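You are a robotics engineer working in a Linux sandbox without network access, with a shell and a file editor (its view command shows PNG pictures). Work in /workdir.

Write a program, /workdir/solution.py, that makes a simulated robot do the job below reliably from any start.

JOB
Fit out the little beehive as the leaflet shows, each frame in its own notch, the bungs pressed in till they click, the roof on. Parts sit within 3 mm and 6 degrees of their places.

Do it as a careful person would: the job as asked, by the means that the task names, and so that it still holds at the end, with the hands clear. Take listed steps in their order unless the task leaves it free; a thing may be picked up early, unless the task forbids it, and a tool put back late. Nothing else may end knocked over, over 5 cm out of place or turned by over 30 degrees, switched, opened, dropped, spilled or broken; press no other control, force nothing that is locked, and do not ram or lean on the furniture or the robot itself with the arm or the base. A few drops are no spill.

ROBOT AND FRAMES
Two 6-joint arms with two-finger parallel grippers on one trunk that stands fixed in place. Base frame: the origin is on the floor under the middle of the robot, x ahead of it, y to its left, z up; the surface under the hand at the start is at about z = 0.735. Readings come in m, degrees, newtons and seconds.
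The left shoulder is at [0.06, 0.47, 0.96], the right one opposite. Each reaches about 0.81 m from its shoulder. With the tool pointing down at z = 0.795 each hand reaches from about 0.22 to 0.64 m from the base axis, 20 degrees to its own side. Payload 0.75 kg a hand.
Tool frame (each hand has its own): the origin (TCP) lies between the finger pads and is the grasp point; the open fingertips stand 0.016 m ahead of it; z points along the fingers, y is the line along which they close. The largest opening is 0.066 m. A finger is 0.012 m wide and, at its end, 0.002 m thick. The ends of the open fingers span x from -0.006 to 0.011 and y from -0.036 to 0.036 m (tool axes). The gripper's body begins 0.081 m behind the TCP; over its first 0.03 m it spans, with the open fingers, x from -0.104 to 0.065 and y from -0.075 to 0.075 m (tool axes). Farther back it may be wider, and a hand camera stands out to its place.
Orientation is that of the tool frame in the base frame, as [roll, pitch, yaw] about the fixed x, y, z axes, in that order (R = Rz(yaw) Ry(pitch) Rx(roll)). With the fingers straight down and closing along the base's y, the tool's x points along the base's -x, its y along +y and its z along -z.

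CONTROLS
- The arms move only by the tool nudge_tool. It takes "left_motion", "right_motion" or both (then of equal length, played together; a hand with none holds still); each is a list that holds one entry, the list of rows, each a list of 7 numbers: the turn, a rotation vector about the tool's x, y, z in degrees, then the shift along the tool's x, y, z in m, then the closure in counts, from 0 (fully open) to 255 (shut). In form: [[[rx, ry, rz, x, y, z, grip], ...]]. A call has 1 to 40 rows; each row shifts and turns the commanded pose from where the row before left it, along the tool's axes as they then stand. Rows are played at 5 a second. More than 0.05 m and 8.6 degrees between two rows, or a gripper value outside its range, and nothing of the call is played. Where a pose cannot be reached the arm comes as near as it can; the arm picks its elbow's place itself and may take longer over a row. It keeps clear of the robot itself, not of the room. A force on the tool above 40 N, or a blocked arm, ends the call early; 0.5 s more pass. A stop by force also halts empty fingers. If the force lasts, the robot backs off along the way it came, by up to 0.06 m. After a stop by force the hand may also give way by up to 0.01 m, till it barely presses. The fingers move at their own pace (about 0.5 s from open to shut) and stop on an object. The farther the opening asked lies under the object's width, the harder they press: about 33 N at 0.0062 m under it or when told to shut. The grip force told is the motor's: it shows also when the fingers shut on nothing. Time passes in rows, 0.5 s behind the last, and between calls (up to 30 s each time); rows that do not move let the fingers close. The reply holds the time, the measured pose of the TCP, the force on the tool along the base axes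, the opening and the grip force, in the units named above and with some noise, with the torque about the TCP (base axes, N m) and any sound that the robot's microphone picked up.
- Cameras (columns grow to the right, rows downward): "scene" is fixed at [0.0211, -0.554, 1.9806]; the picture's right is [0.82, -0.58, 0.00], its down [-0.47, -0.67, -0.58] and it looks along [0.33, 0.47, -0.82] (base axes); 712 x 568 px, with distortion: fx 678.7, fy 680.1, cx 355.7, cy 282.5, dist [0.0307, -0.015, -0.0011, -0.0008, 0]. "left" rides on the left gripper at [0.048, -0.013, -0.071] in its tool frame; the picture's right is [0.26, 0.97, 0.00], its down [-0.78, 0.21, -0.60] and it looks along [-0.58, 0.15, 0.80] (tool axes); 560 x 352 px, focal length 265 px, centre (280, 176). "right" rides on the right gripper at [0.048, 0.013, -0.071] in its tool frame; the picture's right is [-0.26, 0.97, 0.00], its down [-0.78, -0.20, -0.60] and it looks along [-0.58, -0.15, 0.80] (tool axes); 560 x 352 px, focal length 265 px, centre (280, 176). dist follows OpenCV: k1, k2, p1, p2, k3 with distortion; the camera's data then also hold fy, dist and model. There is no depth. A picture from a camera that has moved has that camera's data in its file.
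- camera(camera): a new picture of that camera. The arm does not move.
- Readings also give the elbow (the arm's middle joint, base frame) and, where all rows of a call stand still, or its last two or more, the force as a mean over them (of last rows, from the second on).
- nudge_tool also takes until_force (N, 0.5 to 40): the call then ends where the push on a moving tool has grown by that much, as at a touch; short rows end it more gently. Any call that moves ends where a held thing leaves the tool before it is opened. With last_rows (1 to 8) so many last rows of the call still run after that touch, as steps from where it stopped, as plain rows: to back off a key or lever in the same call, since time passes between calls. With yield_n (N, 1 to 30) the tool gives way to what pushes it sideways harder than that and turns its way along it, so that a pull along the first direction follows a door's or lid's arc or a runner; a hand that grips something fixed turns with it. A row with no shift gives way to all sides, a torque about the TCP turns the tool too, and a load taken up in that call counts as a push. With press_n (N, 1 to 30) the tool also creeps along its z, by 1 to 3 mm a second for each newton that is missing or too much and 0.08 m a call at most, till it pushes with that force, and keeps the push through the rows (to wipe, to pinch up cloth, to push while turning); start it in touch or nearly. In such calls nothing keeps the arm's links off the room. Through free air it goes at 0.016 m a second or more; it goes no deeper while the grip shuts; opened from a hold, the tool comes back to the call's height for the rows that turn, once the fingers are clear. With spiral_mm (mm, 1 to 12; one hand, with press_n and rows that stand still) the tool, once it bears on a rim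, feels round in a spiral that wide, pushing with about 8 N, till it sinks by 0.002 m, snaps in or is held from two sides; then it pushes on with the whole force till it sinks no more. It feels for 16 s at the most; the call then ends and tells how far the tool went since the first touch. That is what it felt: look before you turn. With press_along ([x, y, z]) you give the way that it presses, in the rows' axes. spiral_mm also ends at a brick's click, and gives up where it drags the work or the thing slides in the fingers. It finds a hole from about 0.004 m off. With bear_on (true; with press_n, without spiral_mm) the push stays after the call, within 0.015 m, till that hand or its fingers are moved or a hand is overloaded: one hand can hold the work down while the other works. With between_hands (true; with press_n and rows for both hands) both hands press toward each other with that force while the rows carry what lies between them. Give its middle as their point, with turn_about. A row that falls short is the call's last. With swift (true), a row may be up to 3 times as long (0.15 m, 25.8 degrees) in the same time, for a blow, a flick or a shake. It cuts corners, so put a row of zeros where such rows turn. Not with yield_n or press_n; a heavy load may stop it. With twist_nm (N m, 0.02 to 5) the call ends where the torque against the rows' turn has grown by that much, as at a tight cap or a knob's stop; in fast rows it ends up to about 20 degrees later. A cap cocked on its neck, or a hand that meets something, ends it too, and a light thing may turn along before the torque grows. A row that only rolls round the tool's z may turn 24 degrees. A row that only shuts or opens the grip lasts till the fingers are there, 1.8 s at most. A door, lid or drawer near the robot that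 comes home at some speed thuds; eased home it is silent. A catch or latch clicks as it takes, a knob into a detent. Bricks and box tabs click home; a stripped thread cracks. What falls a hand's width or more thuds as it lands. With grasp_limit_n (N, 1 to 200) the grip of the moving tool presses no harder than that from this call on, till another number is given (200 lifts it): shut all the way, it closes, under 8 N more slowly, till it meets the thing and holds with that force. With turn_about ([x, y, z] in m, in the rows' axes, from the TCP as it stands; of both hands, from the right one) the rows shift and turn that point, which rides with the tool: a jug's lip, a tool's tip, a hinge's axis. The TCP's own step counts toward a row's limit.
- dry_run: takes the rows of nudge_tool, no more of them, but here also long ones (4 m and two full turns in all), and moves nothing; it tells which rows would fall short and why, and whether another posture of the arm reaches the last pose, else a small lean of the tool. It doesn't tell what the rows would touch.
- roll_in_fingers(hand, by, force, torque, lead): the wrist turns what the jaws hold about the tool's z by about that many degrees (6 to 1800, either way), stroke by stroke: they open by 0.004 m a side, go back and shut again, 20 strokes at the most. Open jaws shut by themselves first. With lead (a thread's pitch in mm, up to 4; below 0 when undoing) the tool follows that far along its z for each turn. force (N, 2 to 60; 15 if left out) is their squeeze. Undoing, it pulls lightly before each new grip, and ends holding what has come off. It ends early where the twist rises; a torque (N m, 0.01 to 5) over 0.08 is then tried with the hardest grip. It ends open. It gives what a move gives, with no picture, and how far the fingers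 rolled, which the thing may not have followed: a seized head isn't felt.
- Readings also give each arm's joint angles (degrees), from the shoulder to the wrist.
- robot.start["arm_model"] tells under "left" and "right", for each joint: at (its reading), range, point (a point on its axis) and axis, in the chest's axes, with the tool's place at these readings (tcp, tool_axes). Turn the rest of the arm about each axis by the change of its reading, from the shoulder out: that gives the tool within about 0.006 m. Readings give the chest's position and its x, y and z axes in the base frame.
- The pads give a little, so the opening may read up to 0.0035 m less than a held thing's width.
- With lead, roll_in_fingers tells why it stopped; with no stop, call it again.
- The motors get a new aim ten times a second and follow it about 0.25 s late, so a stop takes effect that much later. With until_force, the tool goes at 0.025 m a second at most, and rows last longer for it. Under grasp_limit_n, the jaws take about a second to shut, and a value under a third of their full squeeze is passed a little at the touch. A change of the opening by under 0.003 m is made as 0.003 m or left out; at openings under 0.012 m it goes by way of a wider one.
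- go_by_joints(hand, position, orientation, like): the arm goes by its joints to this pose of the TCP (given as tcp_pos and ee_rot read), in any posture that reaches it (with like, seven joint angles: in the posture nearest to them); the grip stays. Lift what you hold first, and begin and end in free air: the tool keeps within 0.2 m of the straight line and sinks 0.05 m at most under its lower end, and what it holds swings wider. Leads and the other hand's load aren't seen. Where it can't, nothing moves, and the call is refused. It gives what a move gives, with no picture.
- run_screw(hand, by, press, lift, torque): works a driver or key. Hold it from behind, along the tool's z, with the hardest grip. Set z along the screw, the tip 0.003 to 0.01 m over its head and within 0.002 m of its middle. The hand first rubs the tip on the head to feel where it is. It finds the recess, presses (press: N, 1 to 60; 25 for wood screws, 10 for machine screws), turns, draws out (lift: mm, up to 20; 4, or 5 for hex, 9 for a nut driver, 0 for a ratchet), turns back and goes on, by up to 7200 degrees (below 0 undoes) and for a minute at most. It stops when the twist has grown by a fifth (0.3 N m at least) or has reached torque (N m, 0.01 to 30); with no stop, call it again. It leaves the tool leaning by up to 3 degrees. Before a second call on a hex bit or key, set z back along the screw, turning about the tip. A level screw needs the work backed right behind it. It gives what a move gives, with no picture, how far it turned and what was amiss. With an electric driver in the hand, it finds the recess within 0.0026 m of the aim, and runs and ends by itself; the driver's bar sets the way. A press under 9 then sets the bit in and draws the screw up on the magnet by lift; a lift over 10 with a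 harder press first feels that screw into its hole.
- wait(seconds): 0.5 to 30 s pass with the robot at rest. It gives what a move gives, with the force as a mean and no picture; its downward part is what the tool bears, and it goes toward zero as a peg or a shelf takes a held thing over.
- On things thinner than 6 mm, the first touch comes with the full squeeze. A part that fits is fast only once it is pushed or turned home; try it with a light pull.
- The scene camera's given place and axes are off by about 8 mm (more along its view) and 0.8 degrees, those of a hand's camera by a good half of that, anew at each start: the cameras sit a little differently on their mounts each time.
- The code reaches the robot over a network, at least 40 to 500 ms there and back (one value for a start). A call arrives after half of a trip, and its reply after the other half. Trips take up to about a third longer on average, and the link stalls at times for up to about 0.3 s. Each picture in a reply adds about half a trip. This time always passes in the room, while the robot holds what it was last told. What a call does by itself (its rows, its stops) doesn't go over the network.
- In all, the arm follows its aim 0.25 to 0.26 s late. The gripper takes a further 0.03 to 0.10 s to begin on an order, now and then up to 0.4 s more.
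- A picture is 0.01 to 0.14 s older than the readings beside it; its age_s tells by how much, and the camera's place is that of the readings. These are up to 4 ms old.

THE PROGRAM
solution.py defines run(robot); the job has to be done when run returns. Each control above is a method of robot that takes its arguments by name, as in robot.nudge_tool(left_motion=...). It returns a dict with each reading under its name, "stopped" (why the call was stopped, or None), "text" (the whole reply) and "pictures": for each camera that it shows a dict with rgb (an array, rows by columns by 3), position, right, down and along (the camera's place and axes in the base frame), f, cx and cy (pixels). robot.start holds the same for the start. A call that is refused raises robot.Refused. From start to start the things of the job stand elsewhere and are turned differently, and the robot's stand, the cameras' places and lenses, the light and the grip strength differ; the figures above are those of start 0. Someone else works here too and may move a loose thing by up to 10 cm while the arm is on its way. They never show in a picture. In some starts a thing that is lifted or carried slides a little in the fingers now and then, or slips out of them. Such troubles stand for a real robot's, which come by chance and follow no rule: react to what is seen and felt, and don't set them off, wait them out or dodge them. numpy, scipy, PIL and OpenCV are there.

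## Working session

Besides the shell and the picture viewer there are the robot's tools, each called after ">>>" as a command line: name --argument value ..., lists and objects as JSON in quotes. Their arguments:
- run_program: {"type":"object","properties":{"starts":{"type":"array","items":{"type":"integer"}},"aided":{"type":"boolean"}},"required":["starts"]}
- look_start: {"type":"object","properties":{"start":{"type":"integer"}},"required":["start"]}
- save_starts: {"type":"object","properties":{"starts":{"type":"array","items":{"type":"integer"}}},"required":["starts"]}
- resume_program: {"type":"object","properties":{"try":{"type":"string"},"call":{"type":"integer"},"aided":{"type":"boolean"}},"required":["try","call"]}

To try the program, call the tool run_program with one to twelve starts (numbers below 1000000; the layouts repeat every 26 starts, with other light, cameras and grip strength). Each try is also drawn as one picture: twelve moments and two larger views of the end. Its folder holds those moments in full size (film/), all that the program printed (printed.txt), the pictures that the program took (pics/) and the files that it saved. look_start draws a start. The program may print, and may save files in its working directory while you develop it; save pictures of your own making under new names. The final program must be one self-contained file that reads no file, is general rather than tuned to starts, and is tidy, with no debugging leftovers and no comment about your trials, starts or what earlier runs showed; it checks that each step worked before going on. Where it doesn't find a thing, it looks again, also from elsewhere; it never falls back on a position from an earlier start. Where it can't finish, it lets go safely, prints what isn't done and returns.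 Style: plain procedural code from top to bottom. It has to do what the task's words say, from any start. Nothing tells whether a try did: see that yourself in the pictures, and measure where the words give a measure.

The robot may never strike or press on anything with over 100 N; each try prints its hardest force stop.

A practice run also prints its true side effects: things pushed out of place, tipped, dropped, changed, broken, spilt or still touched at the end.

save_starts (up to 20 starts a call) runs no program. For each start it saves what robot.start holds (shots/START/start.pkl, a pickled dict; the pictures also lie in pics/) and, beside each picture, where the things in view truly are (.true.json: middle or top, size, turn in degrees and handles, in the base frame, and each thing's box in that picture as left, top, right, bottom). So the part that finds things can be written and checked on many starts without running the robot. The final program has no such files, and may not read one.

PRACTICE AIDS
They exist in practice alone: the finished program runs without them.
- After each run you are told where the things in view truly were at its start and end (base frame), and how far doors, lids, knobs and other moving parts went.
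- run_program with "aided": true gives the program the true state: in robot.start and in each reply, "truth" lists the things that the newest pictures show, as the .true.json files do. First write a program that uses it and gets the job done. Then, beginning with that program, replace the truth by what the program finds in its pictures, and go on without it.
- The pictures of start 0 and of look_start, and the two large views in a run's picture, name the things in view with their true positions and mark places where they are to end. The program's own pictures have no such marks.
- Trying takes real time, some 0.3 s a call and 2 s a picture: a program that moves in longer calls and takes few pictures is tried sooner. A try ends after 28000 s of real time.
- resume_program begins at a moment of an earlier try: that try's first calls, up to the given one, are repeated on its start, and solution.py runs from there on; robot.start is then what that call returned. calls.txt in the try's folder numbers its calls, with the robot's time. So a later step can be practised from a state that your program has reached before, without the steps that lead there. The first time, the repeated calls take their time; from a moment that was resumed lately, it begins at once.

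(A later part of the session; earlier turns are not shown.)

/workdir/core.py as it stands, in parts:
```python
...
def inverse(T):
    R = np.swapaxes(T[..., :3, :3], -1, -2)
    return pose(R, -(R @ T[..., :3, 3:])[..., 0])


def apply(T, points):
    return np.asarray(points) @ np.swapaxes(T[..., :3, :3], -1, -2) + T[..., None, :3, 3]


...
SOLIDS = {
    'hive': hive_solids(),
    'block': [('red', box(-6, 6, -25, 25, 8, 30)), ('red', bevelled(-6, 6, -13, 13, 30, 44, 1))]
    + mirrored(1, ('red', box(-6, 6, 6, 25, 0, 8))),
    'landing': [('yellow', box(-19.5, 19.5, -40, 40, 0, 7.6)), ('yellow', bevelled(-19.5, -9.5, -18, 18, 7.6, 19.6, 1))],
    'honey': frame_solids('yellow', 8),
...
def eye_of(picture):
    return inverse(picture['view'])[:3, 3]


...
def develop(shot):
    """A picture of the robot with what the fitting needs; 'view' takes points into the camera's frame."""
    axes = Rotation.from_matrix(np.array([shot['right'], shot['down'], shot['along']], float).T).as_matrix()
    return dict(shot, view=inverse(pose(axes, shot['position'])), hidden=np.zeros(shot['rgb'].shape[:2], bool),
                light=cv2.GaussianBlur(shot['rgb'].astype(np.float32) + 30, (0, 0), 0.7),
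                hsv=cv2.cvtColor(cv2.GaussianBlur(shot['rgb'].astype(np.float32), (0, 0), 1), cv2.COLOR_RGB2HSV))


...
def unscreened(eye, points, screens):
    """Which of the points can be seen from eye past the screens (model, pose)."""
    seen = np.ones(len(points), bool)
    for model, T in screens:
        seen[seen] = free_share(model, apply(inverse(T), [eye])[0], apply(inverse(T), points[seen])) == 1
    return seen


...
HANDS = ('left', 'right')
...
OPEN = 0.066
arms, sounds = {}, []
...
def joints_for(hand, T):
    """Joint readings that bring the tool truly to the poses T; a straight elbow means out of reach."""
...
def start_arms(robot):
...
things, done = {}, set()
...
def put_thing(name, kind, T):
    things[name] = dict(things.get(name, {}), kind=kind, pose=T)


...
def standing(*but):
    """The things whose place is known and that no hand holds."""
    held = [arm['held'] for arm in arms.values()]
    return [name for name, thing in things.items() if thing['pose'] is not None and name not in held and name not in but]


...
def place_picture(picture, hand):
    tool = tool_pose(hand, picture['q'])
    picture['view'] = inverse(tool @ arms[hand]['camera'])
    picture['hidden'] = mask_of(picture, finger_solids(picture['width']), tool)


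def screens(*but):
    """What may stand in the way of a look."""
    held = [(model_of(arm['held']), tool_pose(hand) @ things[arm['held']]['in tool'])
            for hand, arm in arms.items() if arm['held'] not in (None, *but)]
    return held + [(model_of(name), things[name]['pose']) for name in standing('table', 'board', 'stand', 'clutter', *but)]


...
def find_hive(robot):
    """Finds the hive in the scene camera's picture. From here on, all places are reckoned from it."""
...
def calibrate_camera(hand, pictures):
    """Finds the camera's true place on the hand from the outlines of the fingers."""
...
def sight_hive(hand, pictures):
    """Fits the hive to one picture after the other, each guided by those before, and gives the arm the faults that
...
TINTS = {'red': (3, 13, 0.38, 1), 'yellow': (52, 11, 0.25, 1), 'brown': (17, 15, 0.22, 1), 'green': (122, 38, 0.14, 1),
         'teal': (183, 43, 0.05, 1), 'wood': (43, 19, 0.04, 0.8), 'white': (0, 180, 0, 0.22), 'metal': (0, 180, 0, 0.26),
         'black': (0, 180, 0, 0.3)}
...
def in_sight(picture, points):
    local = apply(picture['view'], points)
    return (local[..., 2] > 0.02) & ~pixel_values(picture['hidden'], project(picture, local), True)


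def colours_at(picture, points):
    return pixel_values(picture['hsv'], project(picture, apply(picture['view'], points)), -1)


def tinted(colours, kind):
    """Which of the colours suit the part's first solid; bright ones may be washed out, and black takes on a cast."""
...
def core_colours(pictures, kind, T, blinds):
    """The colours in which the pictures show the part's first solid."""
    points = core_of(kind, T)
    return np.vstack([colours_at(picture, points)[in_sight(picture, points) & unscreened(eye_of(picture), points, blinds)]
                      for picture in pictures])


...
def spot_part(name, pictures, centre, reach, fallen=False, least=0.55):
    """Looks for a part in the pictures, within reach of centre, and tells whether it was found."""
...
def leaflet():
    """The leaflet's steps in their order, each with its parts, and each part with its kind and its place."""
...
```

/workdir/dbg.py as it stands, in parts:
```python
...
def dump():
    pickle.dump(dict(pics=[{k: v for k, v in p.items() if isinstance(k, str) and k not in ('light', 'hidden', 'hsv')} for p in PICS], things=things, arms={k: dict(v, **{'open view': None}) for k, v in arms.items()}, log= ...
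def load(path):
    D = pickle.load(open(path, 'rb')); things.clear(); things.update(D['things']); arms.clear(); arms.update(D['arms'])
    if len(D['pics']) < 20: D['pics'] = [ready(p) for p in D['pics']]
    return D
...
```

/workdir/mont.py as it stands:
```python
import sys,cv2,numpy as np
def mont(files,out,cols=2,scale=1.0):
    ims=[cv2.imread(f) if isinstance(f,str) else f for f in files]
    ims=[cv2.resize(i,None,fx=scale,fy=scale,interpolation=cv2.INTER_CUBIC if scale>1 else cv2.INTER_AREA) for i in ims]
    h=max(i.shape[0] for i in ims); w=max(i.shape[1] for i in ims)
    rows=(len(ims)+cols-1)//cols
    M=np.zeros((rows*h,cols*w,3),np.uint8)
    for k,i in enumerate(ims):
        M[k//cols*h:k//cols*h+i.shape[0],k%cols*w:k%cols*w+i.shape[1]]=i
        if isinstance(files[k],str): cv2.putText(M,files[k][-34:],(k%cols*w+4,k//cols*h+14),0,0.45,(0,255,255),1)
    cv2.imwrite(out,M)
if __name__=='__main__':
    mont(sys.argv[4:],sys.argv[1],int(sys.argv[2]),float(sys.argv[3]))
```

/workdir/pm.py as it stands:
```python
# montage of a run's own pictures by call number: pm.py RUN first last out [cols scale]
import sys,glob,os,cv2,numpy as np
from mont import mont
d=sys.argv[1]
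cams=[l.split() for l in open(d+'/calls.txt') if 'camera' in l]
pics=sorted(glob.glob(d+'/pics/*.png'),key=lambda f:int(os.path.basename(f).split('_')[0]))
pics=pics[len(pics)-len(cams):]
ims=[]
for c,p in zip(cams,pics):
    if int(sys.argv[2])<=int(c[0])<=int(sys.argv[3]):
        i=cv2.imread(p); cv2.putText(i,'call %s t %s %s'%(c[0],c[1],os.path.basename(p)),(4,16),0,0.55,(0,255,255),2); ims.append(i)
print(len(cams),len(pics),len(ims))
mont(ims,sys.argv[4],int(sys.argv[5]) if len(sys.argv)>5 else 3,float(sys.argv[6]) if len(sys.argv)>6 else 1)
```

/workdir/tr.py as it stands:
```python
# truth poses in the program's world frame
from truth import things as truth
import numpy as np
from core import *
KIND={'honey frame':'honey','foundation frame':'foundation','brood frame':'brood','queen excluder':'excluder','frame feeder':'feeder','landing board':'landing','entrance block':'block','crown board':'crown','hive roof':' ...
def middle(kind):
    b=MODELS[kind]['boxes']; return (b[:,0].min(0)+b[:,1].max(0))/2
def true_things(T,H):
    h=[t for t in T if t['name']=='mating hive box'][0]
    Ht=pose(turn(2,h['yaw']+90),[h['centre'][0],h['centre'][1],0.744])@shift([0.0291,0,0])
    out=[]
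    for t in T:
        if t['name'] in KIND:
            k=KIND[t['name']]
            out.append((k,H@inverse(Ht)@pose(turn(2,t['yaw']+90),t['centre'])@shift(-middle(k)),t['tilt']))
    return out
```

>>> run_program --starts '[172,173,174,175,176,177,178,179,180,181,182,183]' --aided false

```text
start 172: the program ran to its end; ended at 1973 s after 919 calls; force stops 0; side effects: none; picture: runs/054_start172/film.png
truly, at the start (base frame, m): mating hive box middle [0.526, 0.015, 0.802], turned -90.0 degrees; honey frame middle [0.633, 0.358, 0.785], turned -90.0 degrees; foundation frame middle [0.633, 0.202, 0.785], turned -90.0 degrees; brood frame middle [0.633, 0.41, 0.785], turned -90.0 degrees; foundation frame middle [0.633, 0.254, 0.785], turned -90.0 degrees; honey frame middle [0.633, 0.306, 0.785], turned -90.0 degrees; queen excluder middle [0.455, -0.17, 0.787], turned -90.0 degrees; frame feeder middle [0.455, -0.235, 0.786], turned -90.0 degrees; landing board middle [0.42, -0.36, 0.754], turned -90.0 degrees; entrance block middle [0.49, -0.37, 0.766], turned -90.0 degrees; crown board middle [0.419, 0.294, 0.757], turned -38.0 degrees; hive roof middle [0.623, -0.282, 0.773], turned -90.0 degrees; feed hole bung middle [0.485, -0.3, 0.755], turned -90.0 degrees; feed hole bung middle [0.36, -0.407, 0.746], turned 166.0 degrees; hive parts board middle [0.545, 0.015, 0.745], turned -90.0 degrees
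truly, at the end (base frame, m): mating hive box middle [0.525, 0.016, 0.802], turned -90.0 degrees; landing board middle [0.448, 0.015, 0.766], turned -89.0 degrees; entrance block middle [0.481, 0.016, 0.788], turned 91.0 degrees; hive roof middle [0.554, 0.016, 0.884], turned -89.0 degrees
Trying again: the left arm was stopped while lifting.
The frame 5 slipped out of the fingers.
The hive is fitted out.

start 173: the program ran to its end; ended at 1833 s after 1039 calls; force stops 0; side effects: none; picture: runs/054_start173/film.png
truly, at the start (base frame, m): mating hive box middle [0.526, 0.015, 0.802], turned -90.0 degrees; honey frame middle [0.633, 0.358, 0.785], turned -90.0 degrees; foundation frame middle [0.633, 0.202, 0.785], turned -90.0 degrees; brood frame middle [0.633, 0.41, 0.785], turned -90.0 degrees; foundation frame middle [0.633, 0.254, 0.785], turned -90.0 degrees; honey frame middle [0.633, 0.306, 0.785], turned -90.0 degrees; queen excluder middle [0.455, -0.17, 0.787], turned -90.0 degrees; frame feeder middle [0.455, -0.235, 0.786], turned -90.0 degrees; landing board middle [0.42, -0.36, 0.754], turned -90.0 degrees; entrance block middle [0.483, -0.395, 0.766], turned 171.0 degrees; crown board middle [0.416, 0.31, 0.756], turned -1.0 degrees; hive roof middle [0.623, -0.282, 0.773], turned -90.0 degrees; feed hole bung middle [0.36, -0.103, 0.749], turned -105.0 degrees; feed hole bung middle [0.3, -0.394, 0.746], turned 129.0 degrees; hive parts board middle [0.545, 0.015, 0.745], turned -90.0 degrees
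truly, at the end (base frame, m): mating hive box middle [0.525, 0.016, 0.802], turned -90.0 degrees; landing board middle [0.448, 0.017, 0.766], turned -89.0 degrees; entrance block middle [0.481, 0.016, 0.788], turned 90.0 degrees; hive roof middle [0.554, 0.016, 0.884], turned -90.0 degrees
The hive is fitted out.

start 174: the program ran to its end; ended at 1674 s after 886 calls; force stops 0; side effects: none; picture: runs/054_start174/film.png
truly, at the start (base frame, m): mating hive box middle [0.526, 0.015, 0.802], turned -90.0 degrees; honey frame middle [0.633, 0.358, 0.785], turned -90.0 degrees; foundation frame middle [0.633, 0.202, 0.785], turned -90.0 degrees; brood frame middle [0.633, 0.41, 0.785], turned -90.0 degrees; foundation frame middle [0.633, 0.254, 0.785], turned -90.0 degrees; honey frame middle [0.633, 0.306, 0.785], turned -90.0 degrees; queen excluder middle [0.455, -0.17, 0.787], turned -90.0 degrees; frame feeder middle [0.407, -0.236, 0.786], turned -73.0 degrees; landing board middle [0.391, -0.389, 0.754], turned 137.0 degrees; entrance block middle [0.485, -0.354, 0.766], turned -168.0 degrees; crown board middle [0.425, 0.34, 0.759], turned -60.0 degrees; hive roof middle [0.675, -0.358, 0.773], turned 178.0 degrees; feed hole bung middle [0.485, -0.3, 0.755], turned -90.0 degrees; feed hole bung middle [0.425, -0.3, 0.755], turned -90.0 degrees; hive parts board middle [0.545, 0.015, 0.745], turned -90.0 degrees
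truly, at the end (base frame, m): mating hive box middle [0.526, 0.016, 0.802], turned -90.0 degrees; landing board middle [0.45, 0.017, 0.766], turned -90.0 degrees; entrance block middle [0.482, 0.017, 0.788], turned 90.0 degrees; hive roof middle [0.554, 0.015, 0.884], turned -90.0 degrees
The hive is fitted out.

start 175: the program ran to its end; ended at 3102 s after 1108 calls; force stops 0; side effects: none; picture: runs/054_start175/film.png
truly, at the start (base frame, m): mating hive box middle [0.526, 0.015, 0.802], turned -90.0 degrees; honey frame middle [0.633, 0.358, 0.785], turned -90.0 degrees; foundation frame middle [0.633, 0.202, 0.785], turned -90.0 degrees; brood frame middle [0.633, 0.41, 0.785], turned -90.0 degrees; foundation frame middle [0.633, 0.254, 0.785], turned -90.0 degrees; honey frame middle [0.633, 0.306, 0.785], turned -90.0 degrees; queen excluder middle [0.455, -0.17, 0.787], turned -90.0 degrees; frame feeder middle [0.455, -0.235, 0.786], turned -90.0 degrees; landing board middle [0.421, -0.33, 0.754], turned 165.0 degrees; entrance block middle [0.292, -0.131, 0.757], turned -61.0 degrees; crown board middle [0.418, 0.289, 0.759], turned 43.0 degrees; hive roof middle [0.646, -0.366, 0.773], turned -77.0 degrees; feed hole bung middle [0.496, -0.315, 0.755], turned -179.0 degrees; feed hole bung middle [0.333, -0.376, 0.746], turned 136.0 degrees; hive parts board middle [0.545, 0.015, 0.745], turned -90.0 degrees
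truly, at the end (base frame, m): mating hive box middle [0.525, 0.017, 0.802], turned -91.0 degrees; landing board middle [0.449, 0.018, 0.766], turned -90.0 degrees; entrance block middle [0.482, 0.018, 0.788], turned 90.0 degrees; crown board middle [0.554, 0.017, 0.872], turned 90.0 degrees; hive roof middle [0.646, -0.366, 0.773], turned -77.0 degrees; feed hole bung middle [0.554, 0.087, 0.871], turned -76.0 degrees; feed hole bung middle [0.553, -0.053, 0.871], turned -135.0 degrees
Trying again: the landing board has slid in the fingers.
Trying again: the roof was not found.
Trying again: the roof was not found.
Trying again: the roof was not found.
Trying again: the roof was not found.
Trying again: the roof was not found.
Trying again: the roof was not found.
Trying again: the roof was not found.
Trying again: the roof was not found.
Trying again: the roof was not found.
Trying again: the roof was not found.
Trying again: the roof was not found.
Trying again: the roof was not found.
Trying again: the roof was not found.
Trying again: the roof was not found.
Trying again: the roof was not found.
Trying again: the roof was not found.
Trying again: the roof was not found.
Trying again: the roof was not found.
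Trying again: the roof was not found.
Trying again: the roof was not found.
Trying again: the roof was not found.
Trying again: the roof was not found.
Trying again: the roof was not found.
Trying again: the roof was not found.
Trying again: the roof was not found.
Trying again: the roof was not found.
Trying again: the roof was not found.
Not done: roof.

start 176: the program ran to its end; ended at 1968 s after 1028 calls; force stops 0; side effects: none; picture: runs/054_start176/film.png
truly, at the start (base frame, m): mating hive box middle [0.526, -0.035, 0.802], turned -90.0 degrees; honey frame middle [0.633, 0.308, 0.785], turned -90.0 degrees; foundation frame middle [0.633, 0.152, 0.785], turned -90.0 degrees; brood frame middle [0.633, 0.36, 0.785], turned -90.0 degrees; foundation frame middle [0.633, 0.204, 0.785], turned -90.0 degrees; honey frame middle [0.633, 0.256, 0.785], turned -90.0 degrees; queen excluder middle [0.455, -0.22, 0.787], turned -90.0 degrees; frame feeder middle [0.455, -0.285, 0.786], turned -90.0 degrees; landing board middle [0.407, -0.362, 0.754], turned -12.0 degrees; entrance block middle [0.478, -0.482, 0.763], turned 76.0 degrees; crown board middle [0.463, 0.346, 0.757], turned 95.0 degrees; hive roof middle [0.623, -0.332, 0.773], turned -90.0 degrees; feed hole bung middle [0.297, -0.147, 0.746], turned -99.0 degrees; feed hole bung middle [0.321, -0.434, 0.746], turned 21.0 degrees
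truly, at the end (base frame, m): mating hive box middle [0.527, -0.035, 0.802], turned -90.0 degrees; landing board middle [0.451, -0.035, 0.766], turned -90.0 degrees; entrance block middle [0.484, -0.034, 0.788], turned -90.0 degrees; hive roof middle [0.556, -0.033, 0.884], turned -90.0 degrees
The hive is fitted out.

start 177: the program ran to its end; ended at 2670 s after 1737 calls; force stops 1, the hardest at 40 N; side effects: none; picture: runs/054_start177/film.png
truly, at the start (base frame, m): mating hive box middle [0.526, 0.065, 0.802], turned -90.0 degrees; honey frame middle [0.633, 0.408, 0.785], turned -90.0 degrees; foundation frame middle [0.633, 0.252, 0.785], turned -90.0 degrees; brood frame middle [0.633, 0.46, 0.785], turned -90.0 degrees; foundation frame middle [0.633, 0.304, 0.785], turned -90.0 degrees; honey frame middle [0.633, 0.356, 0.785], turned -90.0 degrees; queen excluder middle [0.455, -0.12, 0.787], turned -90.0 degrees; frame feeder middle [0.455, -0.185, 0.786], turned -90.0 degrees; landing board middle [0.376, -0.382, 0.752], turned -1.0 degrees; entrance block middle [0.461, -0.369, 0.766], turned -28.0 degrees; crown board middle [0.402, 0.386, 0.756], turned 145.0 degrees; hive roof middle [0.623, -0.232, 0.773], turned -90.0 degrees; feed hole bung middle [0.485, -0.25, 0.755], turned -90.0 degrees; feed hole bung middle [0.413, -0.294, 0.755], turned 58.0 degrees; hive parts board middle [0.545, 0.065, 0.745], turned -90.0 degrees
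truly, at the end (base frame, m): mating hive box middle [0.527, 0.065, 0.802], turned -90.0 degrees; landing board middle [0.451, 0.064, 0.766], turned -91.0 degrees; entrance block middle [0.483, 0.065, 0.788], turned 90.0 degrees; hive roof middle [0.556, 0.066, 0.884], turned -90.0 degrees
Trying again: the entrance block does not go into its place.
Trying again: the entrance block does not go into its place.
Trying again: the entrance block does not go into its place.
Trying again: the entrance block does not go into its place.
Trying again: the entrance block does not go into its place.
Trying again: the entrance block does not go into its place.
Trying again: the entrance block does not go into its place.
Trying again: the entrance block does not go into its place.
Trying again: the entrance block does not go into its place.
Trying again: the frame 3 does not go into its place.
The hive is fitted out.

start 178: the program ran to its end; ended at 2414 s after 1023 calls; force stops 0; side effects: none; picture: runs/054_start178/film.png
truly, at the start (base frame, m): mating hive box middle [0.526, 0.015, 0.802], turned -90.0 degrees; honey frame middle [0.633, 0.358, 0.785], turned -90.0 degrees; foundation frame middle [0.633, 0.202, 0.785], turned -90.0 degrees; brood frame middle [0.633, 0.41, 0.785], turned -90.0 degrees; foundation frame middle [0.633, 0.254, 0.785], turned -90.0 degrees; honey frame middle [0.633, 0.306, 0.785], turned -90.0 degrees; queen excluder middle [0.455, -0.17, 0.787], turned -90.0 degrees; frame feeder middle [0.455, -0.235, 0.786], turned -90.0 degrees; landing board middle [0.346, -0.408, 0.745], turned -89.0 degrees; entrance block middle [0.483, -0.439, 0.763], turned 82.0 degrees; crown board middle [0.416, 0.314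, 0.759], turned 97.0 degrees; hive roof middle [0.623, -0.282, 0.773], turned -90.0 degrees; feed hole bung middle [0.357, -0.134, 0.746], turned -177.0 degrees; feed hole bung middle [0.425, -0.3, 0.755], turned -90.0 degrees; hive parts board middle [0.545, 0.015, 0.745], turned -90.0 degrees
truly, at the end (base frame, m): mating hive box middle [0.527, 0.014, 0.802], turned -90.0 degrees; landing board middle [0.451, 0.013, 0.766], turned -89.0 degrees; entrance block middle [0.483, 0.014, 0.788], turned -90.0 degrees; hive roof middle [0.557, 0.014, 0.884], turned -90.0 degrees
Trying again: the queen excluder is not seen in the fingers.
The queen excluder slipped out of the fingers.
The hive is fitted out.

start 179: the program ran to its end; ended at 2013 s after 989 calls; force stops 0; side effects: none; picture: runs/054_start179/film.png
truly, at the start (base frame, m): mating hive box middle [0.526, -0.085, 0.802], turned -90.0 degrees; honey frame middle [0.633, 0.258, 0.785], turned -90.0 degrees; foundation frame middle [0.633, 0.102, 0.785], turned -90.0 degrees; brood frame middle [0.633, 0.31, 0.785], turned -90.0 degrees; foundation frame middle [0.633, 0.154, 0.785], turned -90.0 degrees; honey frame middle [0.633, 0.206, 0.785], turned -90.0 degrees; queen excluder middle [0.455, -0.27, 0.787], turned -90.0 degrees; frame feeder middle [0.455, -0.335, 0.786], turned -90.0 degrees; landing board middle [0.34, -0.528, 0.745], turned -80.0 degrees; entrance block middle [0.478, -0.401, 0.766], turned 142.0 degrees; crown board middle [0.414, 0.288, 0.756], turned 35.0 degrees; hive roof middle [0.623, -0.382, 0.773], turned -90.0 degrees; feed hole bung middle [0.4, -0.211, 0.755], turned -82.0 degrees; feed hole bung middle [0.425, -0.4, 0.755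], turned -90.0 degrees; hive parts board middle [0.545, -0.085, 0.745], turned -90.0 degrees
truly, at the end (base frame, m): mating hive box middle [0.526, -0.084, 0.802], turned -90.0 degrees; landing board middle [0.449, -0.084, 0.766], turned -91.0 degrees; entrance block middle [0.482, -0.084, 0.788], turned 90.0 degrees; hive roof middle [0.555, -0.085, 0.884], turned -90.0 degrees
The hive is fitted out.

start 180: the program ran to its end; ended at 1685 s after 908 calls; force stops 0; side effects: none; picture: runs/054_start180/film.png
truly, at the start (base frame, m): mating hive box middle [0.526, 0.015, 0.802], turned -90.0 degrees; honey frame middle [0.633, 0.358, 0.785], turned -90.0 degrees; foundation frame middle [0.633, 0.202, 0.785], turned -90.0 degrees; brood frame middle [0.633, 0.41, 0.785], turned -90.0 degrees; foundation frame middle [0.633, 0.254, 0.785], turned -90.0 degrees; honey frame middle [0.633, 0.306, 0.785], turned -90.0 degrees; queen excluder middle [0.455, -0.17, 0.787], turned -90.0 degrees; frame feeder middle [0.455, -0.235, 0.786], turned -90.0 degrees; landing board middle [0.408, -0.421, 0.754], turned -122.0 degrees; entrance block middle [0.5, -0.298, 0.766], turned 113.0 degrees; crown board middle [0.441, 0.403, 0.757], turned -103.0 degrees; hive roof middle [0.617, -0.331, 0.773], turned 90.0 degrees; feed hole bung middle [0.359, -0.135, 0.746], turned -57.0 degrees; feed hole bung middle [0.42, -0.285, 0.755], turned -117.0 degrees
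truly, at the end (base frame, m): mating hive box middle [0.526, 0.015, 0.802], turned -91.0 degrees; landing board middle [0.449, 0.016, 0.766], turned -90.0 degrees; entrance block middle [0.482, 0.015, 0.788], turned -91.0 degrees; hive roof middle [0.556, 0.015, 0.884], turned 90.0 degrees
The hive is fitted out.

start 181: the program ran to its end; ended at 1830 s after 938 calls; force stops 0; side effects: none; picture: runs/054_start181/film.png
truly, at the start (base frame, m): mating hive box middle [0.526, 0.015, 0.802], turned -90.0 degrees; honey frame middle [0.633, 0.358, 0.785], turned -90.0 degrees; foundation frame middle [0.633, 0.202, 0.785], turned -90.0 degrees; brood frame middle [0.633, 0.41, 0.785], turned -90.0 degrees; foundation frame middle [0.633, 0.254, 0.785], turned -90.0 degrees; honey frame middle [0.633, 0.306, 0.785], turned -90.0 degrees; queen excluder middle [0.455, -0.17, 0.787], turned -90.0 degrees; frame feeder middle [0.455, -0.235, 0.786], turned -90.0 degrees; landing board middle [0.311, -0.399, 0.745], turned 176.0 degrees; entrance block middle [0.474, -0.384, 0.766], turned 75.0 degrees; crown board middle [0.412, 0.368, 0.757], turned -78.0 degrees; hive roof middle [0.684, -0.295, 0.773], turned -2.0 degrees; feed hole bung middle [0.485, -0.3, 0.755], turned -90.0 degrees; feed hole bung middle [0.425, -0.3, 0.755], turned -90.0 degrees; hive parts board middle [0.545, 0.015, 0.745], turned -90.0 degrees
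truly, at the end (base frame, m): mating hive box middle [0.525, 0.015, 0.802], turned -90.0 degrees; landing board middle [0.449, 0.016, 0.766], turned -90.0 degrees; entrance block middle [0.481, 0.016, 0.788], turned 90.0 degrees; hive roof middle [0.554, 0.016, 0.884], turned 90.0 degrees
Trying again: the first bung is no longer there.
The hive is fitted out.

start 182: the program ran to its end; ended at 2301 s after 1048 calls; force stops 0; side effects: none; picture: runs/054_start182/film.png
truly, at the start (base frame, m): mating hive box middle [0.522, 0.115, 0.802], turned -90.0 degrees; honey frame middle [0.628, 0.458, 0.785], turned -90.0 degrees; foundation frame middle [0.628, 0.302, 0.785], turned -90.0 degrees; brood frame middle [0.628, 0.51, 0.785], turned -90.0 degrees; foundation frame middle [0.628, 0.354, 0.785], turned -90.0 degrees; honey frame middle [0.628, 0.406, 0.785], turned -90.0 degrees; queen excluder middle [0.451, -0.071, 0.787], turned -90.0 degrees; frame feeder middle [0.451, -0.136, 0.786], turned -90.0 degrees; landing board middle [0.383, -0.294, 0.754], turned -90.0 degrees; entrance block middle [0.443, -0.337, 0.747], turned -48.0 degrees; crown board middle [0.419, 0.438, 0.759], turned 44.0 degrees; hive roof middle [0.619, -0.182, 0.773], turned -90.0 degrees; feed hole bung middle [0.498, -0.241, 0.755], turned -135.0 degrees; feed hole bung middle [0.421, -0.201, 0.755], turned -90.0 degrees; hive parts board middle [0.541, 0.115, 0.745], turned -90.0 degrees
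truly, at the end (base frame, m): mating hive box middle [0.522, 0.114, 0.802], turned -90.0 degrees; landing board middle [0.445, 0.115, 0.766], turned -89.0 degrees; entrance block middle [0.478, 0.114, 0.788], turned 89.0 degrees; hive roof middle [0.551, 0.114, 0.884], turned 90.0 degrees
Trying again: the landing board is no longer there.
The hive is fitted out.

start 183: the program ran to its end; ended at 1948 s after 1082 calls; force stops 0; side effects: none; picture: runs/054_start183/film.png
truly, at the start (base frame, m): mating hive box middle [0.526, 0.065, 0.802], turned -90.0 degrees; honey frame middle [0.633, 0.408, 0.785], turned -90.0 degrees; foundation frame middle [0.633, 0.252, 0.785], turned -90.0 degrees; brood frame middle [0.633, 0.46, 0.785], turned -90.0 degrees; foundation frame middle [0.633, 0.304, 0.785], turned -90.0 degrees; honey frame middle [0.633, 0.356, 0.785], turned -90.0 degrees; queen excluder middle [0.455, -0.12, 0.787], turned -90.0 degrees; frame feeder middle [0.455, -0.185, 0.786], turned -90.0 degrees; landing board middle [0.42, -0.31, 0.754], turned -90.0 degrees; entrance block middle [0.49, -0.32, 0.766], turned -90.0 degrees; crown board middle [0.404, 0.314, 0.756], turned -15.0 degrees; hive roof middle [0.673, -0.271, 0.773], turned 2.0 degrees; feed hole bung middle [0.485, -0.25, 0.755], turned -90.0 degrees; feed hole bung middle [0.425, -0.25, 0.755], turned -90.0 degrees; hive parts board middle [0.545, 0.065, 0.745], turned -90.0 degrees
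truly, at the end (base frame, m): mating hive box middle [0.527, 0.068, 0.802], turned -90.0 degrees; landing board middle [0.451, 0.068, 0.766], turned -89.0 degrees; entrance block middle [0.485, 0.067, 0.788], turned 90.0 degrees; hive roof middle [0.557, 0.067, 0.884], turned -90.0 degrees
Trying again: the landing board does not go into its place.
The hive is fitted out.
```

```bash
cd /workdir; awk '$2>1500' runs/054_start175/calls.txt | grep -n camera | awk '{printf "%s:%s ", $1,$2}' | sed 's/[0-9]*:\([0-9]*:\)/\1/g' | cut -c1-1200; echo; awk '$1<110' runs/054_start175/calls.txt | grep camera | awk '{printf "%s:%s ", $1,$2}'; python pm.py runs/054_start175 30 75 v/m.png 4 0.62
```

```text
519:1520.5 520:1521.1 526:1544.2 531:1566.6 533:1573.8 540:1584.7 543:1602.6 544:1603.3 552:1614.3 553:1615.1 561:1625.1 562:1625.9 584:1653.2 585:1654.0 590:1671.5 592:1676.5 597:1703.8 606:1717.9 609:1733.8 610:1734.4 617:1744.0 618:1744.8 625:1753.4 626:1754.1 650:1783.6 651:1784.3 656:1801.0 658:1809.6 660:1820.0 669:1833.6 672:1850.8 673:1851.6 681:1862.5 682:1863.2 691:1874.7 692:1875.4 715:1904.0 716:1904.7 721:1922.0 726:1947.6 729:1962.7 738:1976.7 744:2014.1 745:2014.8 755:2028.4 756:2029.1 762:2055.1 765:2070.5 767:2078.7 775:2091.2 779:2113.2 780:2113.9 790:2127.0 791:2127.8 797:2147.6 871:2270.4 873:2278.1 882:2292.2 884:2300.8 894:2313.7 898:2322.3 902:2343.8 910:2357.2 914:2382.3 915:2383.1 926:2397.4 927:2398.2 933:2425.7 988:2531.9 991:2548.7 993:2554.9 995:2562.4 999:2601.4 1001:2609.5 1003:2619.4 1006:2636.9 1009:2683.0 1011:2689.8 1013:2695.1 1015:2701.6 1018:2714.2 1020:2718.8 1022:2723.1 1024:2729.5 1028:2756.3 1031:2774.6 1033:2782.8 1035:2787.1 1040:2830.9 1042:2834.7 1046:2854.1 1048:2864.0 1052:2914.5 1054:2920.3 1057:2933.0 1059:2937.0 1062:2951.9 1064:2958.4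 1066:2962.0 1068:2966.1 1080:3011.5 1094:3054.2 1107:3092.7 

3:11.9 6:24.6 8:28.9 10:36.2 13:52.0 15:57.3 17:62.9 21:90.2 24:101.4 26:107.3 29:120.0 31:127.4 34:139.4 39:167.6 41:172.3 43:175.8 45:183.4 48:198.4 50:202.9 52:211.2 54:215.9 57:232.2 59:240.9 62:284.2 64:288.2 66:295.8 71:318.8 76:353.0 78:362.0 82:381.9 85:397.2 87:415.7 91:437.8 95:459.6 99:484.0 104:507.5 108:555.1 226 226 16
```

View /workdir/v/m.png

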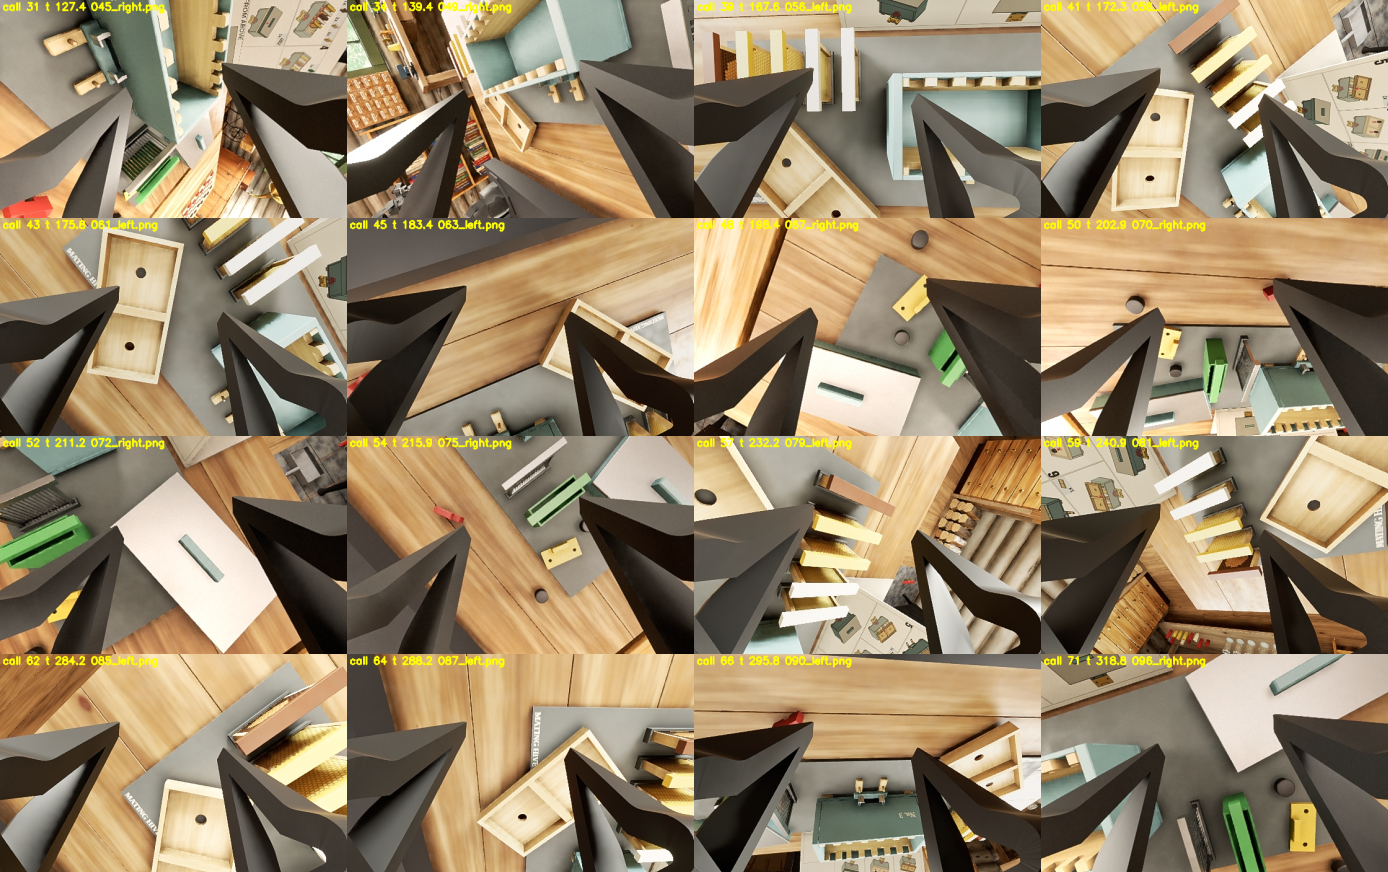

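>>> save_starts --starts '[175,177]'

```text
shots/175: start.pkl, pics/000_scene.true.json, pics/000_right.true.json, pics/000_left.true.json
shots/177: start.pkl, pics/000_scene.true.json, pics/000_right.true.json, pics/000_left.true.json
```

```bash
cd /workdir; ls shots/175; ls runs/054_start175/pics | sort -n | head -6; cat runs/054_start175/pics/072_right.json; python - <<'EOF'
import cv2,numpy as np
for f,(x,y) in (('072_right',(322,197)),('067_right',(238,280)),('096_right',(430,22)),('075_right',(515,90))):
    i=cv2.imread('runs/054_start175/pics/%s.png'%f)[...,::-1].astype(np.float32)
    h=cv2.cvtColor(cv2.GaussianBlur(i,(0,0),1),cv2.COLOR_RGB2HSV); print(f,i[y,x],h[y,x].round(2),h[y+2,x+2].round(2))
EOF
```

```text
pics
start.pkl
000_left.json
000_left.png
000_right.json
000_right.png
000_scene.json
000_scene.png
{"position": [0.5773, -0.3464, 1.0601], "right": [0.8511, -0.5078, 0.1334], "down": [-0.491, -0.8598, -0.1405], "along": [0.1861, 0.0541, -0.981], "f": 265.2, "cx": 280.0, "cy": 176.0, "age_s": 0.051}072_right [192. 202. 191.] [1.1284e+02 6.0000e-02 2.0151e+02] [1.1991e+02 5.0000e-02 2.0164e+02]
067_right [75. 90. 77.] [130.31   0.17  90.32] [131.4    0.17  99.1 ]
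096_right [175. 184. 175.] [1.2026e+02 5.0000e-02 1.8438e+02] [1.2273e+02 5.0000e-02 1.8526e+02]
075_right [ 89. 105.  91.] [126.54   0.13 115.24] [1.2590e+02 1.2000e-01 1.1867e+02]
```

```bash
cd /workdir; cat > t95.py <<'EOF'
# colours of parts and of the parts board per run and camera -> v/col.pkl
import sys,glob
from multiprocessing import Pool
exec(open('core.py').read()); exec(open('dbg.py').read()); note=lambda *a:None
def one(d):
    try: D=pickle.load(open(d+'/log.pkl','rb'))
    except Exception: return d,{}
    P=D['pics']; out={}
    ck=sorted(glob.glob(d+'/ck*.pkl'),key=lambda f:int(f.split('ck')[-1][:-4]))
    if not ck: return d,{}
    first=int(ck[0].split('ck')[-1][:-4]); C=pickle.load(open(ck[0],'rb'))
    if first>130: return d,{}
    for p in P:
        if p['call']>first: break
        things.clear(); things.update(C['things']); arms.clear(); arms.update(C['arms'])
        cam=p['camera']; q=develop(p)
        if cam=='scene': q['view']=C['scene']['view']
        else: place_picture(q,cam)
        o=out.setdefault(cam,{})
        g=np.array(list(itertools.product(np.arange(-0.16,0.15,0.02),np.arange(-0.42,0.43,0.02),[0]))); pts=apply(things['board']['pose'],g)
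        pts=pts[in_sight(q,pts)&unscreened(eye_of(q),pts,screens())]
        rgb=cv2.GaussianBlur(q['rgb'].astype(np.float32),(0,0),1)
        o.setdefault('board',[]).append(colours_at(dict(q,hsv=rgb),pts))
        for n in standing():
            if 'last' in things[n]: o.setdefault(things[n]['kind'],[]).append(core_colours([dict(q,hsv=rgb)],things[n]['kind'],things[n]['pose'],screens(n)))
    return d,{c:{k:np.vstack(v) for k,v in o.items()} for c,o in out.items()}
with Pool(4) as pool: R=dict(pool.map(one,sorted(sum((glob.glob('runs/'+a+'*') for a in sys.argv[1:]),[]))))
pickle.dump({d:r for d,r in R.items() if r},open('v/col.pkl','wb'))
EOF
python t95.py 04[0-7] 051; cat > t96.py <<'EOF'
exec(open('core.py').read()); import pickle
np.set_printoptions(precision=2,suppress=True,linewidth=200)
R=pickle.load(open('v/col.pkl','rb')); print(len(R))
hsv=lambda c:cv2.cvtColor(np.float32(c)[None],cv2.COLOR_RGB2HSV)[0]
B={(d,c):np.median(o['board']/o['board'][:,1:2],0) for d,r in R.items() for c,o in r.items()}
print('board r/g, b/g pct 0 5 50 95 100',np.percentile(list(B.values()),[0,5,50,95,100],axis=0)[:,[0,2]].T)
for wb in (0,1):
    print('balanced',wb)
    for k in ('roof','feeder','crown','honey','foundation','brood','excluder','landing','block','bung'):
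        rows=[]
        for (d,c),b in B.items():
            v=R[d][c].get(k,[])
            if len(v)>=15 and c!='scene':
                h=hsv(v/(b if wb else 1)); m=np.median(np.c_[(h[:,0]+60)%360-60,h[:,1:]],0); rows.append([tinted(h,k).mean(),*m])
        rows=np.array(rows); print('%-10s share'%k,np.percentile(rows[:,0],[0,3,10,50]),'hue',np.percentile(rows[:,1],[0,5,50,95,100]).round(),'sat',np.percentile(rows[:,2],[0,5,50,95,100]),TINTS[SOLIDS[k][0][0]])
EOF
python t96.py; python -c "
import cv2,numpy as np
i=cv2.imread('runs/054_start175/pics/096_right.png')[...,::-1].astype(float); m=np.median(i[90:130,150:230].reshape(-1,3),0); print('175 right board',m,m/m[1])"
```

```text
30
board r/g, b/g pct 0 5 50 95 100 [[0.86 0.92 0.98 1.03 1.09]
 [0.89 0.92 0.96 1.04 1.07]]
balanced 0
roof       share [0.28 0.59 0.82 1.  ] hue [ 65. 156. 180. 194. 196.] sat [0.03 0.05 0.14 0.26 0.38] (183, 43, 0.05, 1)
feeder     share [0.96 0.97 0.99 1.  ] hue [104. 107. 117. 131. 143.] sat [0.22 0.26 0.37 0.49 0.55] (122, 38, 0.14, 1)
crown      share [0.52 0.7  0.89 0.99] hue [30. 36. 40. 45. 60.] sat [0.08 0.16 0.27 0.39 0.44] (43, 19, 0.04, 0.8)
honey      share [0.59 0.7  0.76 0.99] hue [42. 43. 50. 58. 60.] sat [0.15 0.2  0.45 0.61 0.66] (52, 11, 0.25, 1)
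foundation share [0.31 0.9  0.97 1.  ] hue [ -8.  28.  47. 189. 222.] sat [0.   0.   0.03 0.07 0.13] (0, 180, 0, 0.22)
brood      share [0.   0.42 0.59 0.86] hue [18. 19. 22. 27. 30.] sat [0.06 0.25 0.44 0.56 0.61] (17, 15, 0.22, 1)
excluder   share [0.56 0.64 0.78 0.97] hue [ 28.  31.  53. 202. 224.] sat [0.   0.01 0.07 0.15 0.22] (0, 180, 0, 0.26)
landing    share [0.57 0.78 0.89 0.99] hue [43. 48. 51. 58. 59.] sat [0.24 0.38 0.51 0.6  0.61] (52, 11, 0.25, 1)
block      share [0.63 0.68 0.78 1.  ] hue [ 0.  2.  5. 10. 12.] sat [0.42 0.5  0.67 0.88 0.9 ] (3, 13, 0.38, 1)
bung       share [0.84 0.86 0.96 1.  ] hue [  1.  21.  32. 220. 244.] sat [0.01 0.02 0.1  0.33 0.43] (0, 180, 0, 0.3)
balanced 1
roof       share [0.29 0.6  0.86 1.  ] hue [ 44. 178. 194. 201. 205.] sat [0.02 0.07 0.15 0.24 0.3 ] (183, 43, 0.05, 1)
feeder     share [0.84 0.88 0.96 1.  ] hue [111. 114. 119. 125. 127.] sat [0.2  0.22 0.34 0.46 0.55] (122, 38, 0.14, 1)
crown      share [0.68 0.78 0.86 0.99] hue [30. 32. 34. 39. 41.] sat [0.12 0.16 0.27 0.39 0.43] (43, 19, 0.04, 0.8)
honey      share [0.09 0.32 0.6  0.95] hue [37. 42. 46. 59. 68.] sat [0.13 0.18 0.44 0.6  0.65] (52, 11, 0.25, 1)
foundation share [0.   0.46 0.6  1.  ] hue [-37. -31.  28. 256. 279.] sat [0.02 0.03 0.05 0.1  0.12] (0, 180, 0, 0.22)
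brood      share [0.3  0.4  0.59 0.86] hue [ 8. 15. 19. 23. 29.] sat [0.14 0.21 0.43 0.52 0.62] (17, 15, 0.22, 1)
excluder   share [0.64 0.73 0.78 0.95] hue [-34.  -6.  31. 243. 280.] sat [0.02 0.03 0.05 0.11 0.18] (0, 180, 0, 0.26)
landing    share [0.55 0.75 0.88 0.98] hue [43. 45. 48. 51. 59.] sat [0.22 0.4  0.51 0.59 0.63] (52, 11, 0.25, 1)
block      share [0.53 0.63 0.76 1.  ] hue [ 2.  2.  3.  8. 11.] sat [0.39 0.52 0.67 0.88 0.88] (3, 13, 0.38, 1)
bung       share [0.91 0.93 0.97 1.  ] hue [-9. -6. 10. 28. 33.] sat [0.04 0.05 0.07 0.26 0.4 ] (0, 180, 0, 0.3)
175 right board [136. 128. 113.] [1.0625    1.        0.8828125]
```

```bash
cd /workdir; cat t51.py; ls v/det | wc -l; nproc; cat > off.py <<'EOF'
# offline rebuild of an unaided run's state from its saved pictures (needs shots/START/start.pkl)
import glob, json
def rebuild(d):
    S=pickle.load(open('shots/%s/start.pkl'%d.split('start')[-1],'rb'))
    class R: start=S
    start_arms(R)
    cams=[int(l.split()[0]) for l in open(d+'/calls.txt') if 'camera' in l]
    files=sorted(glob.glob(d+'/pics/*.png'),key=lambda f:int(os.path.basename(f).split('_')[0]))[-len(cams):]
    def get(call,width=OPEN):
        f=files[cams.index(call)]; cam=f.split('_')[-1][:-4]
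        p=develop(dict(json.load(open(f[:-3]+'json')),rgb=cv2.imread(f)[...,::-1].copy())); p['camera']=cam
        if cam!='scene':
            a=arms[cam]; keep=dict(a); a.update(base=np.eye(4),offsets=np.zeros(6),flange=np.eye(4))
            q=joints_for(cam,inverse(a['given_camera']@p['view'])); a.update(keep,q=q,width=width)
            p.update(q=q,width=width); place_picture(p,cam)
        return p
    globals()['photograph']=lambda robot,camera:get(cams[0])
    first=find_hive(None)
    for k,hand in enumerate(HANDS):
        ps=[get(c,w) for c,w in zip(cams[1+6*k:7+6*k],(OPEN,0.045,0.025,0.035,0.055,OPEN))]
        print(hand,calibrate_camera(hand,ps),sight_hive(hand,ps)); arms[hand]['open view']=ps[0]
    put_thing('stand','stand',arms[hand]['base'])
    for name,kind,_ in sum(leaflet(),[]): put_thing(name,kind,None)
    return first,cams,get
EOF
cat > t97.py <<'EOF'
exec(open('core.py').read()); exec(open('dbg.py').read()); exec(open('off.py').read()); say=lambda *a:print(*a) if 'spot' in a else None
first,cams,get=rebuild('runs/054_start175')
ps=[first]+[get(c) for c in cams[13:21]]
for t in ((183,43,.05,1),(165,85,0,1),(0,180,0,.55)):
    TINTS['teal']=t; things['roof']['pose']=None; t0=time.time(); spot_part('roof',ps,things['hive']['pose'][:3,3],1); print(t,time.time()-t0)
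EOF
python t97.py
```

```text
# detector benchmark: t51.py names(comma) runs-glob 'old=>new'...
import sys,glob
src=open('core.py').read()
for a in sys.argv[3:]:
    x,y=a.split('=>'); assert x in src,x; src=src.replace(x,y)
exec(src); exec(open('dbg.py').read())
def note(*a): pass
from tr import true_things, truth
_refine=refine; FITS=[]
def refine(*a,**k):
    f=_refine(*a,**k); FITS.append(f); return f
want=sys.argv[1].split(',')
def prepare(path):
    D=load(path); s=int(path.split('start')[1][:-4]); H=things['hive']['pose']
    for n in list(things):
        if n not in ('hive','board','table','clutter','leaflet','stand'): del things[n]
    for n,k,_ in homes(): put_thing(n,k,None)
    pics=D['pics']
    for h in HANDS: arms[h]['held']=None
    global look_over
    look_over=lambda *a:[]
    spot_held_frames(None,pics)
    return pics,true_things(truth(s%26),H),H
if __name__=='__main__':
  for path in sorted(sum((glob.glob('v/det/'+g+'.pkl') for g in sys.argv[2].split(',')),[])):
    pics,tt,H=prepare(path); out=[]
    for name in missing():
        k=things[name]['kind']
        def err(T): return min(np.linalg.norm(apply(T,[middle_of(k)])[0]-apply(U,[middle_of(k)])[0]) for kk,U,_ in tt if kk==k)*1000
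        if k not in want and want!=['all']:
            if k in('roof','feeder','crown'): things[name].update(pose=[U for kk,U,_ in tt if kk==k][0])
            continue
        t=time.time(); FITS.clear(); blinds=screens(name)
        ok=spot_part(name,pics,H[:3,3]-0.1*X,1)
        F=sorted(FITS,key=merit,reverse=True)
        good=[f for f in F if err(f['pose'])<8]; bad=[f for f in F if err(f['pose'])>=8]
        sh=lambda f:'%.2f n%d t%.2f up%.1f'%(f['score'],f['count'],mean_of(tinted(core_colours(pics,k,f['pose'],blinds),k)),f['pose'][2,2])
        T=things[name]['pose']; tl=[tl for kk,U,tl in tt if kk==k]
        print(path[6:-4],k,'%.0fs'%(time.time()-t),'err %.1f tilt %.0f/%s'%(err(T),np.degrees(np.arccos(T[2,2])),tl) if ok else 'NOT FOUND','| good',[sh(f) for f in good[:1]],'bad',[sh(f) for f in bad[:1]],flush=True)
42
2
left True 6
right True 6
[0 0s] spot roof 9  NOT FOUND
(183, 43, 0.05, 1) 7.0658392906188965
[0 0s] spot roof 9  score 0.72 n 1700 strain 0.1 at [ 647.7 -373.2  744.3    0.2   -0.    13. ]
(165, 85, 0, 1) 6.164718389511108
[0 0s] spot roof 9  score 0.72 n 1700 strain 0.1 at [ 647.7 -373.2  744.3    0.2   -0.    13. ]
(0, 180, 0, 0.55) 8.590268850326538
```

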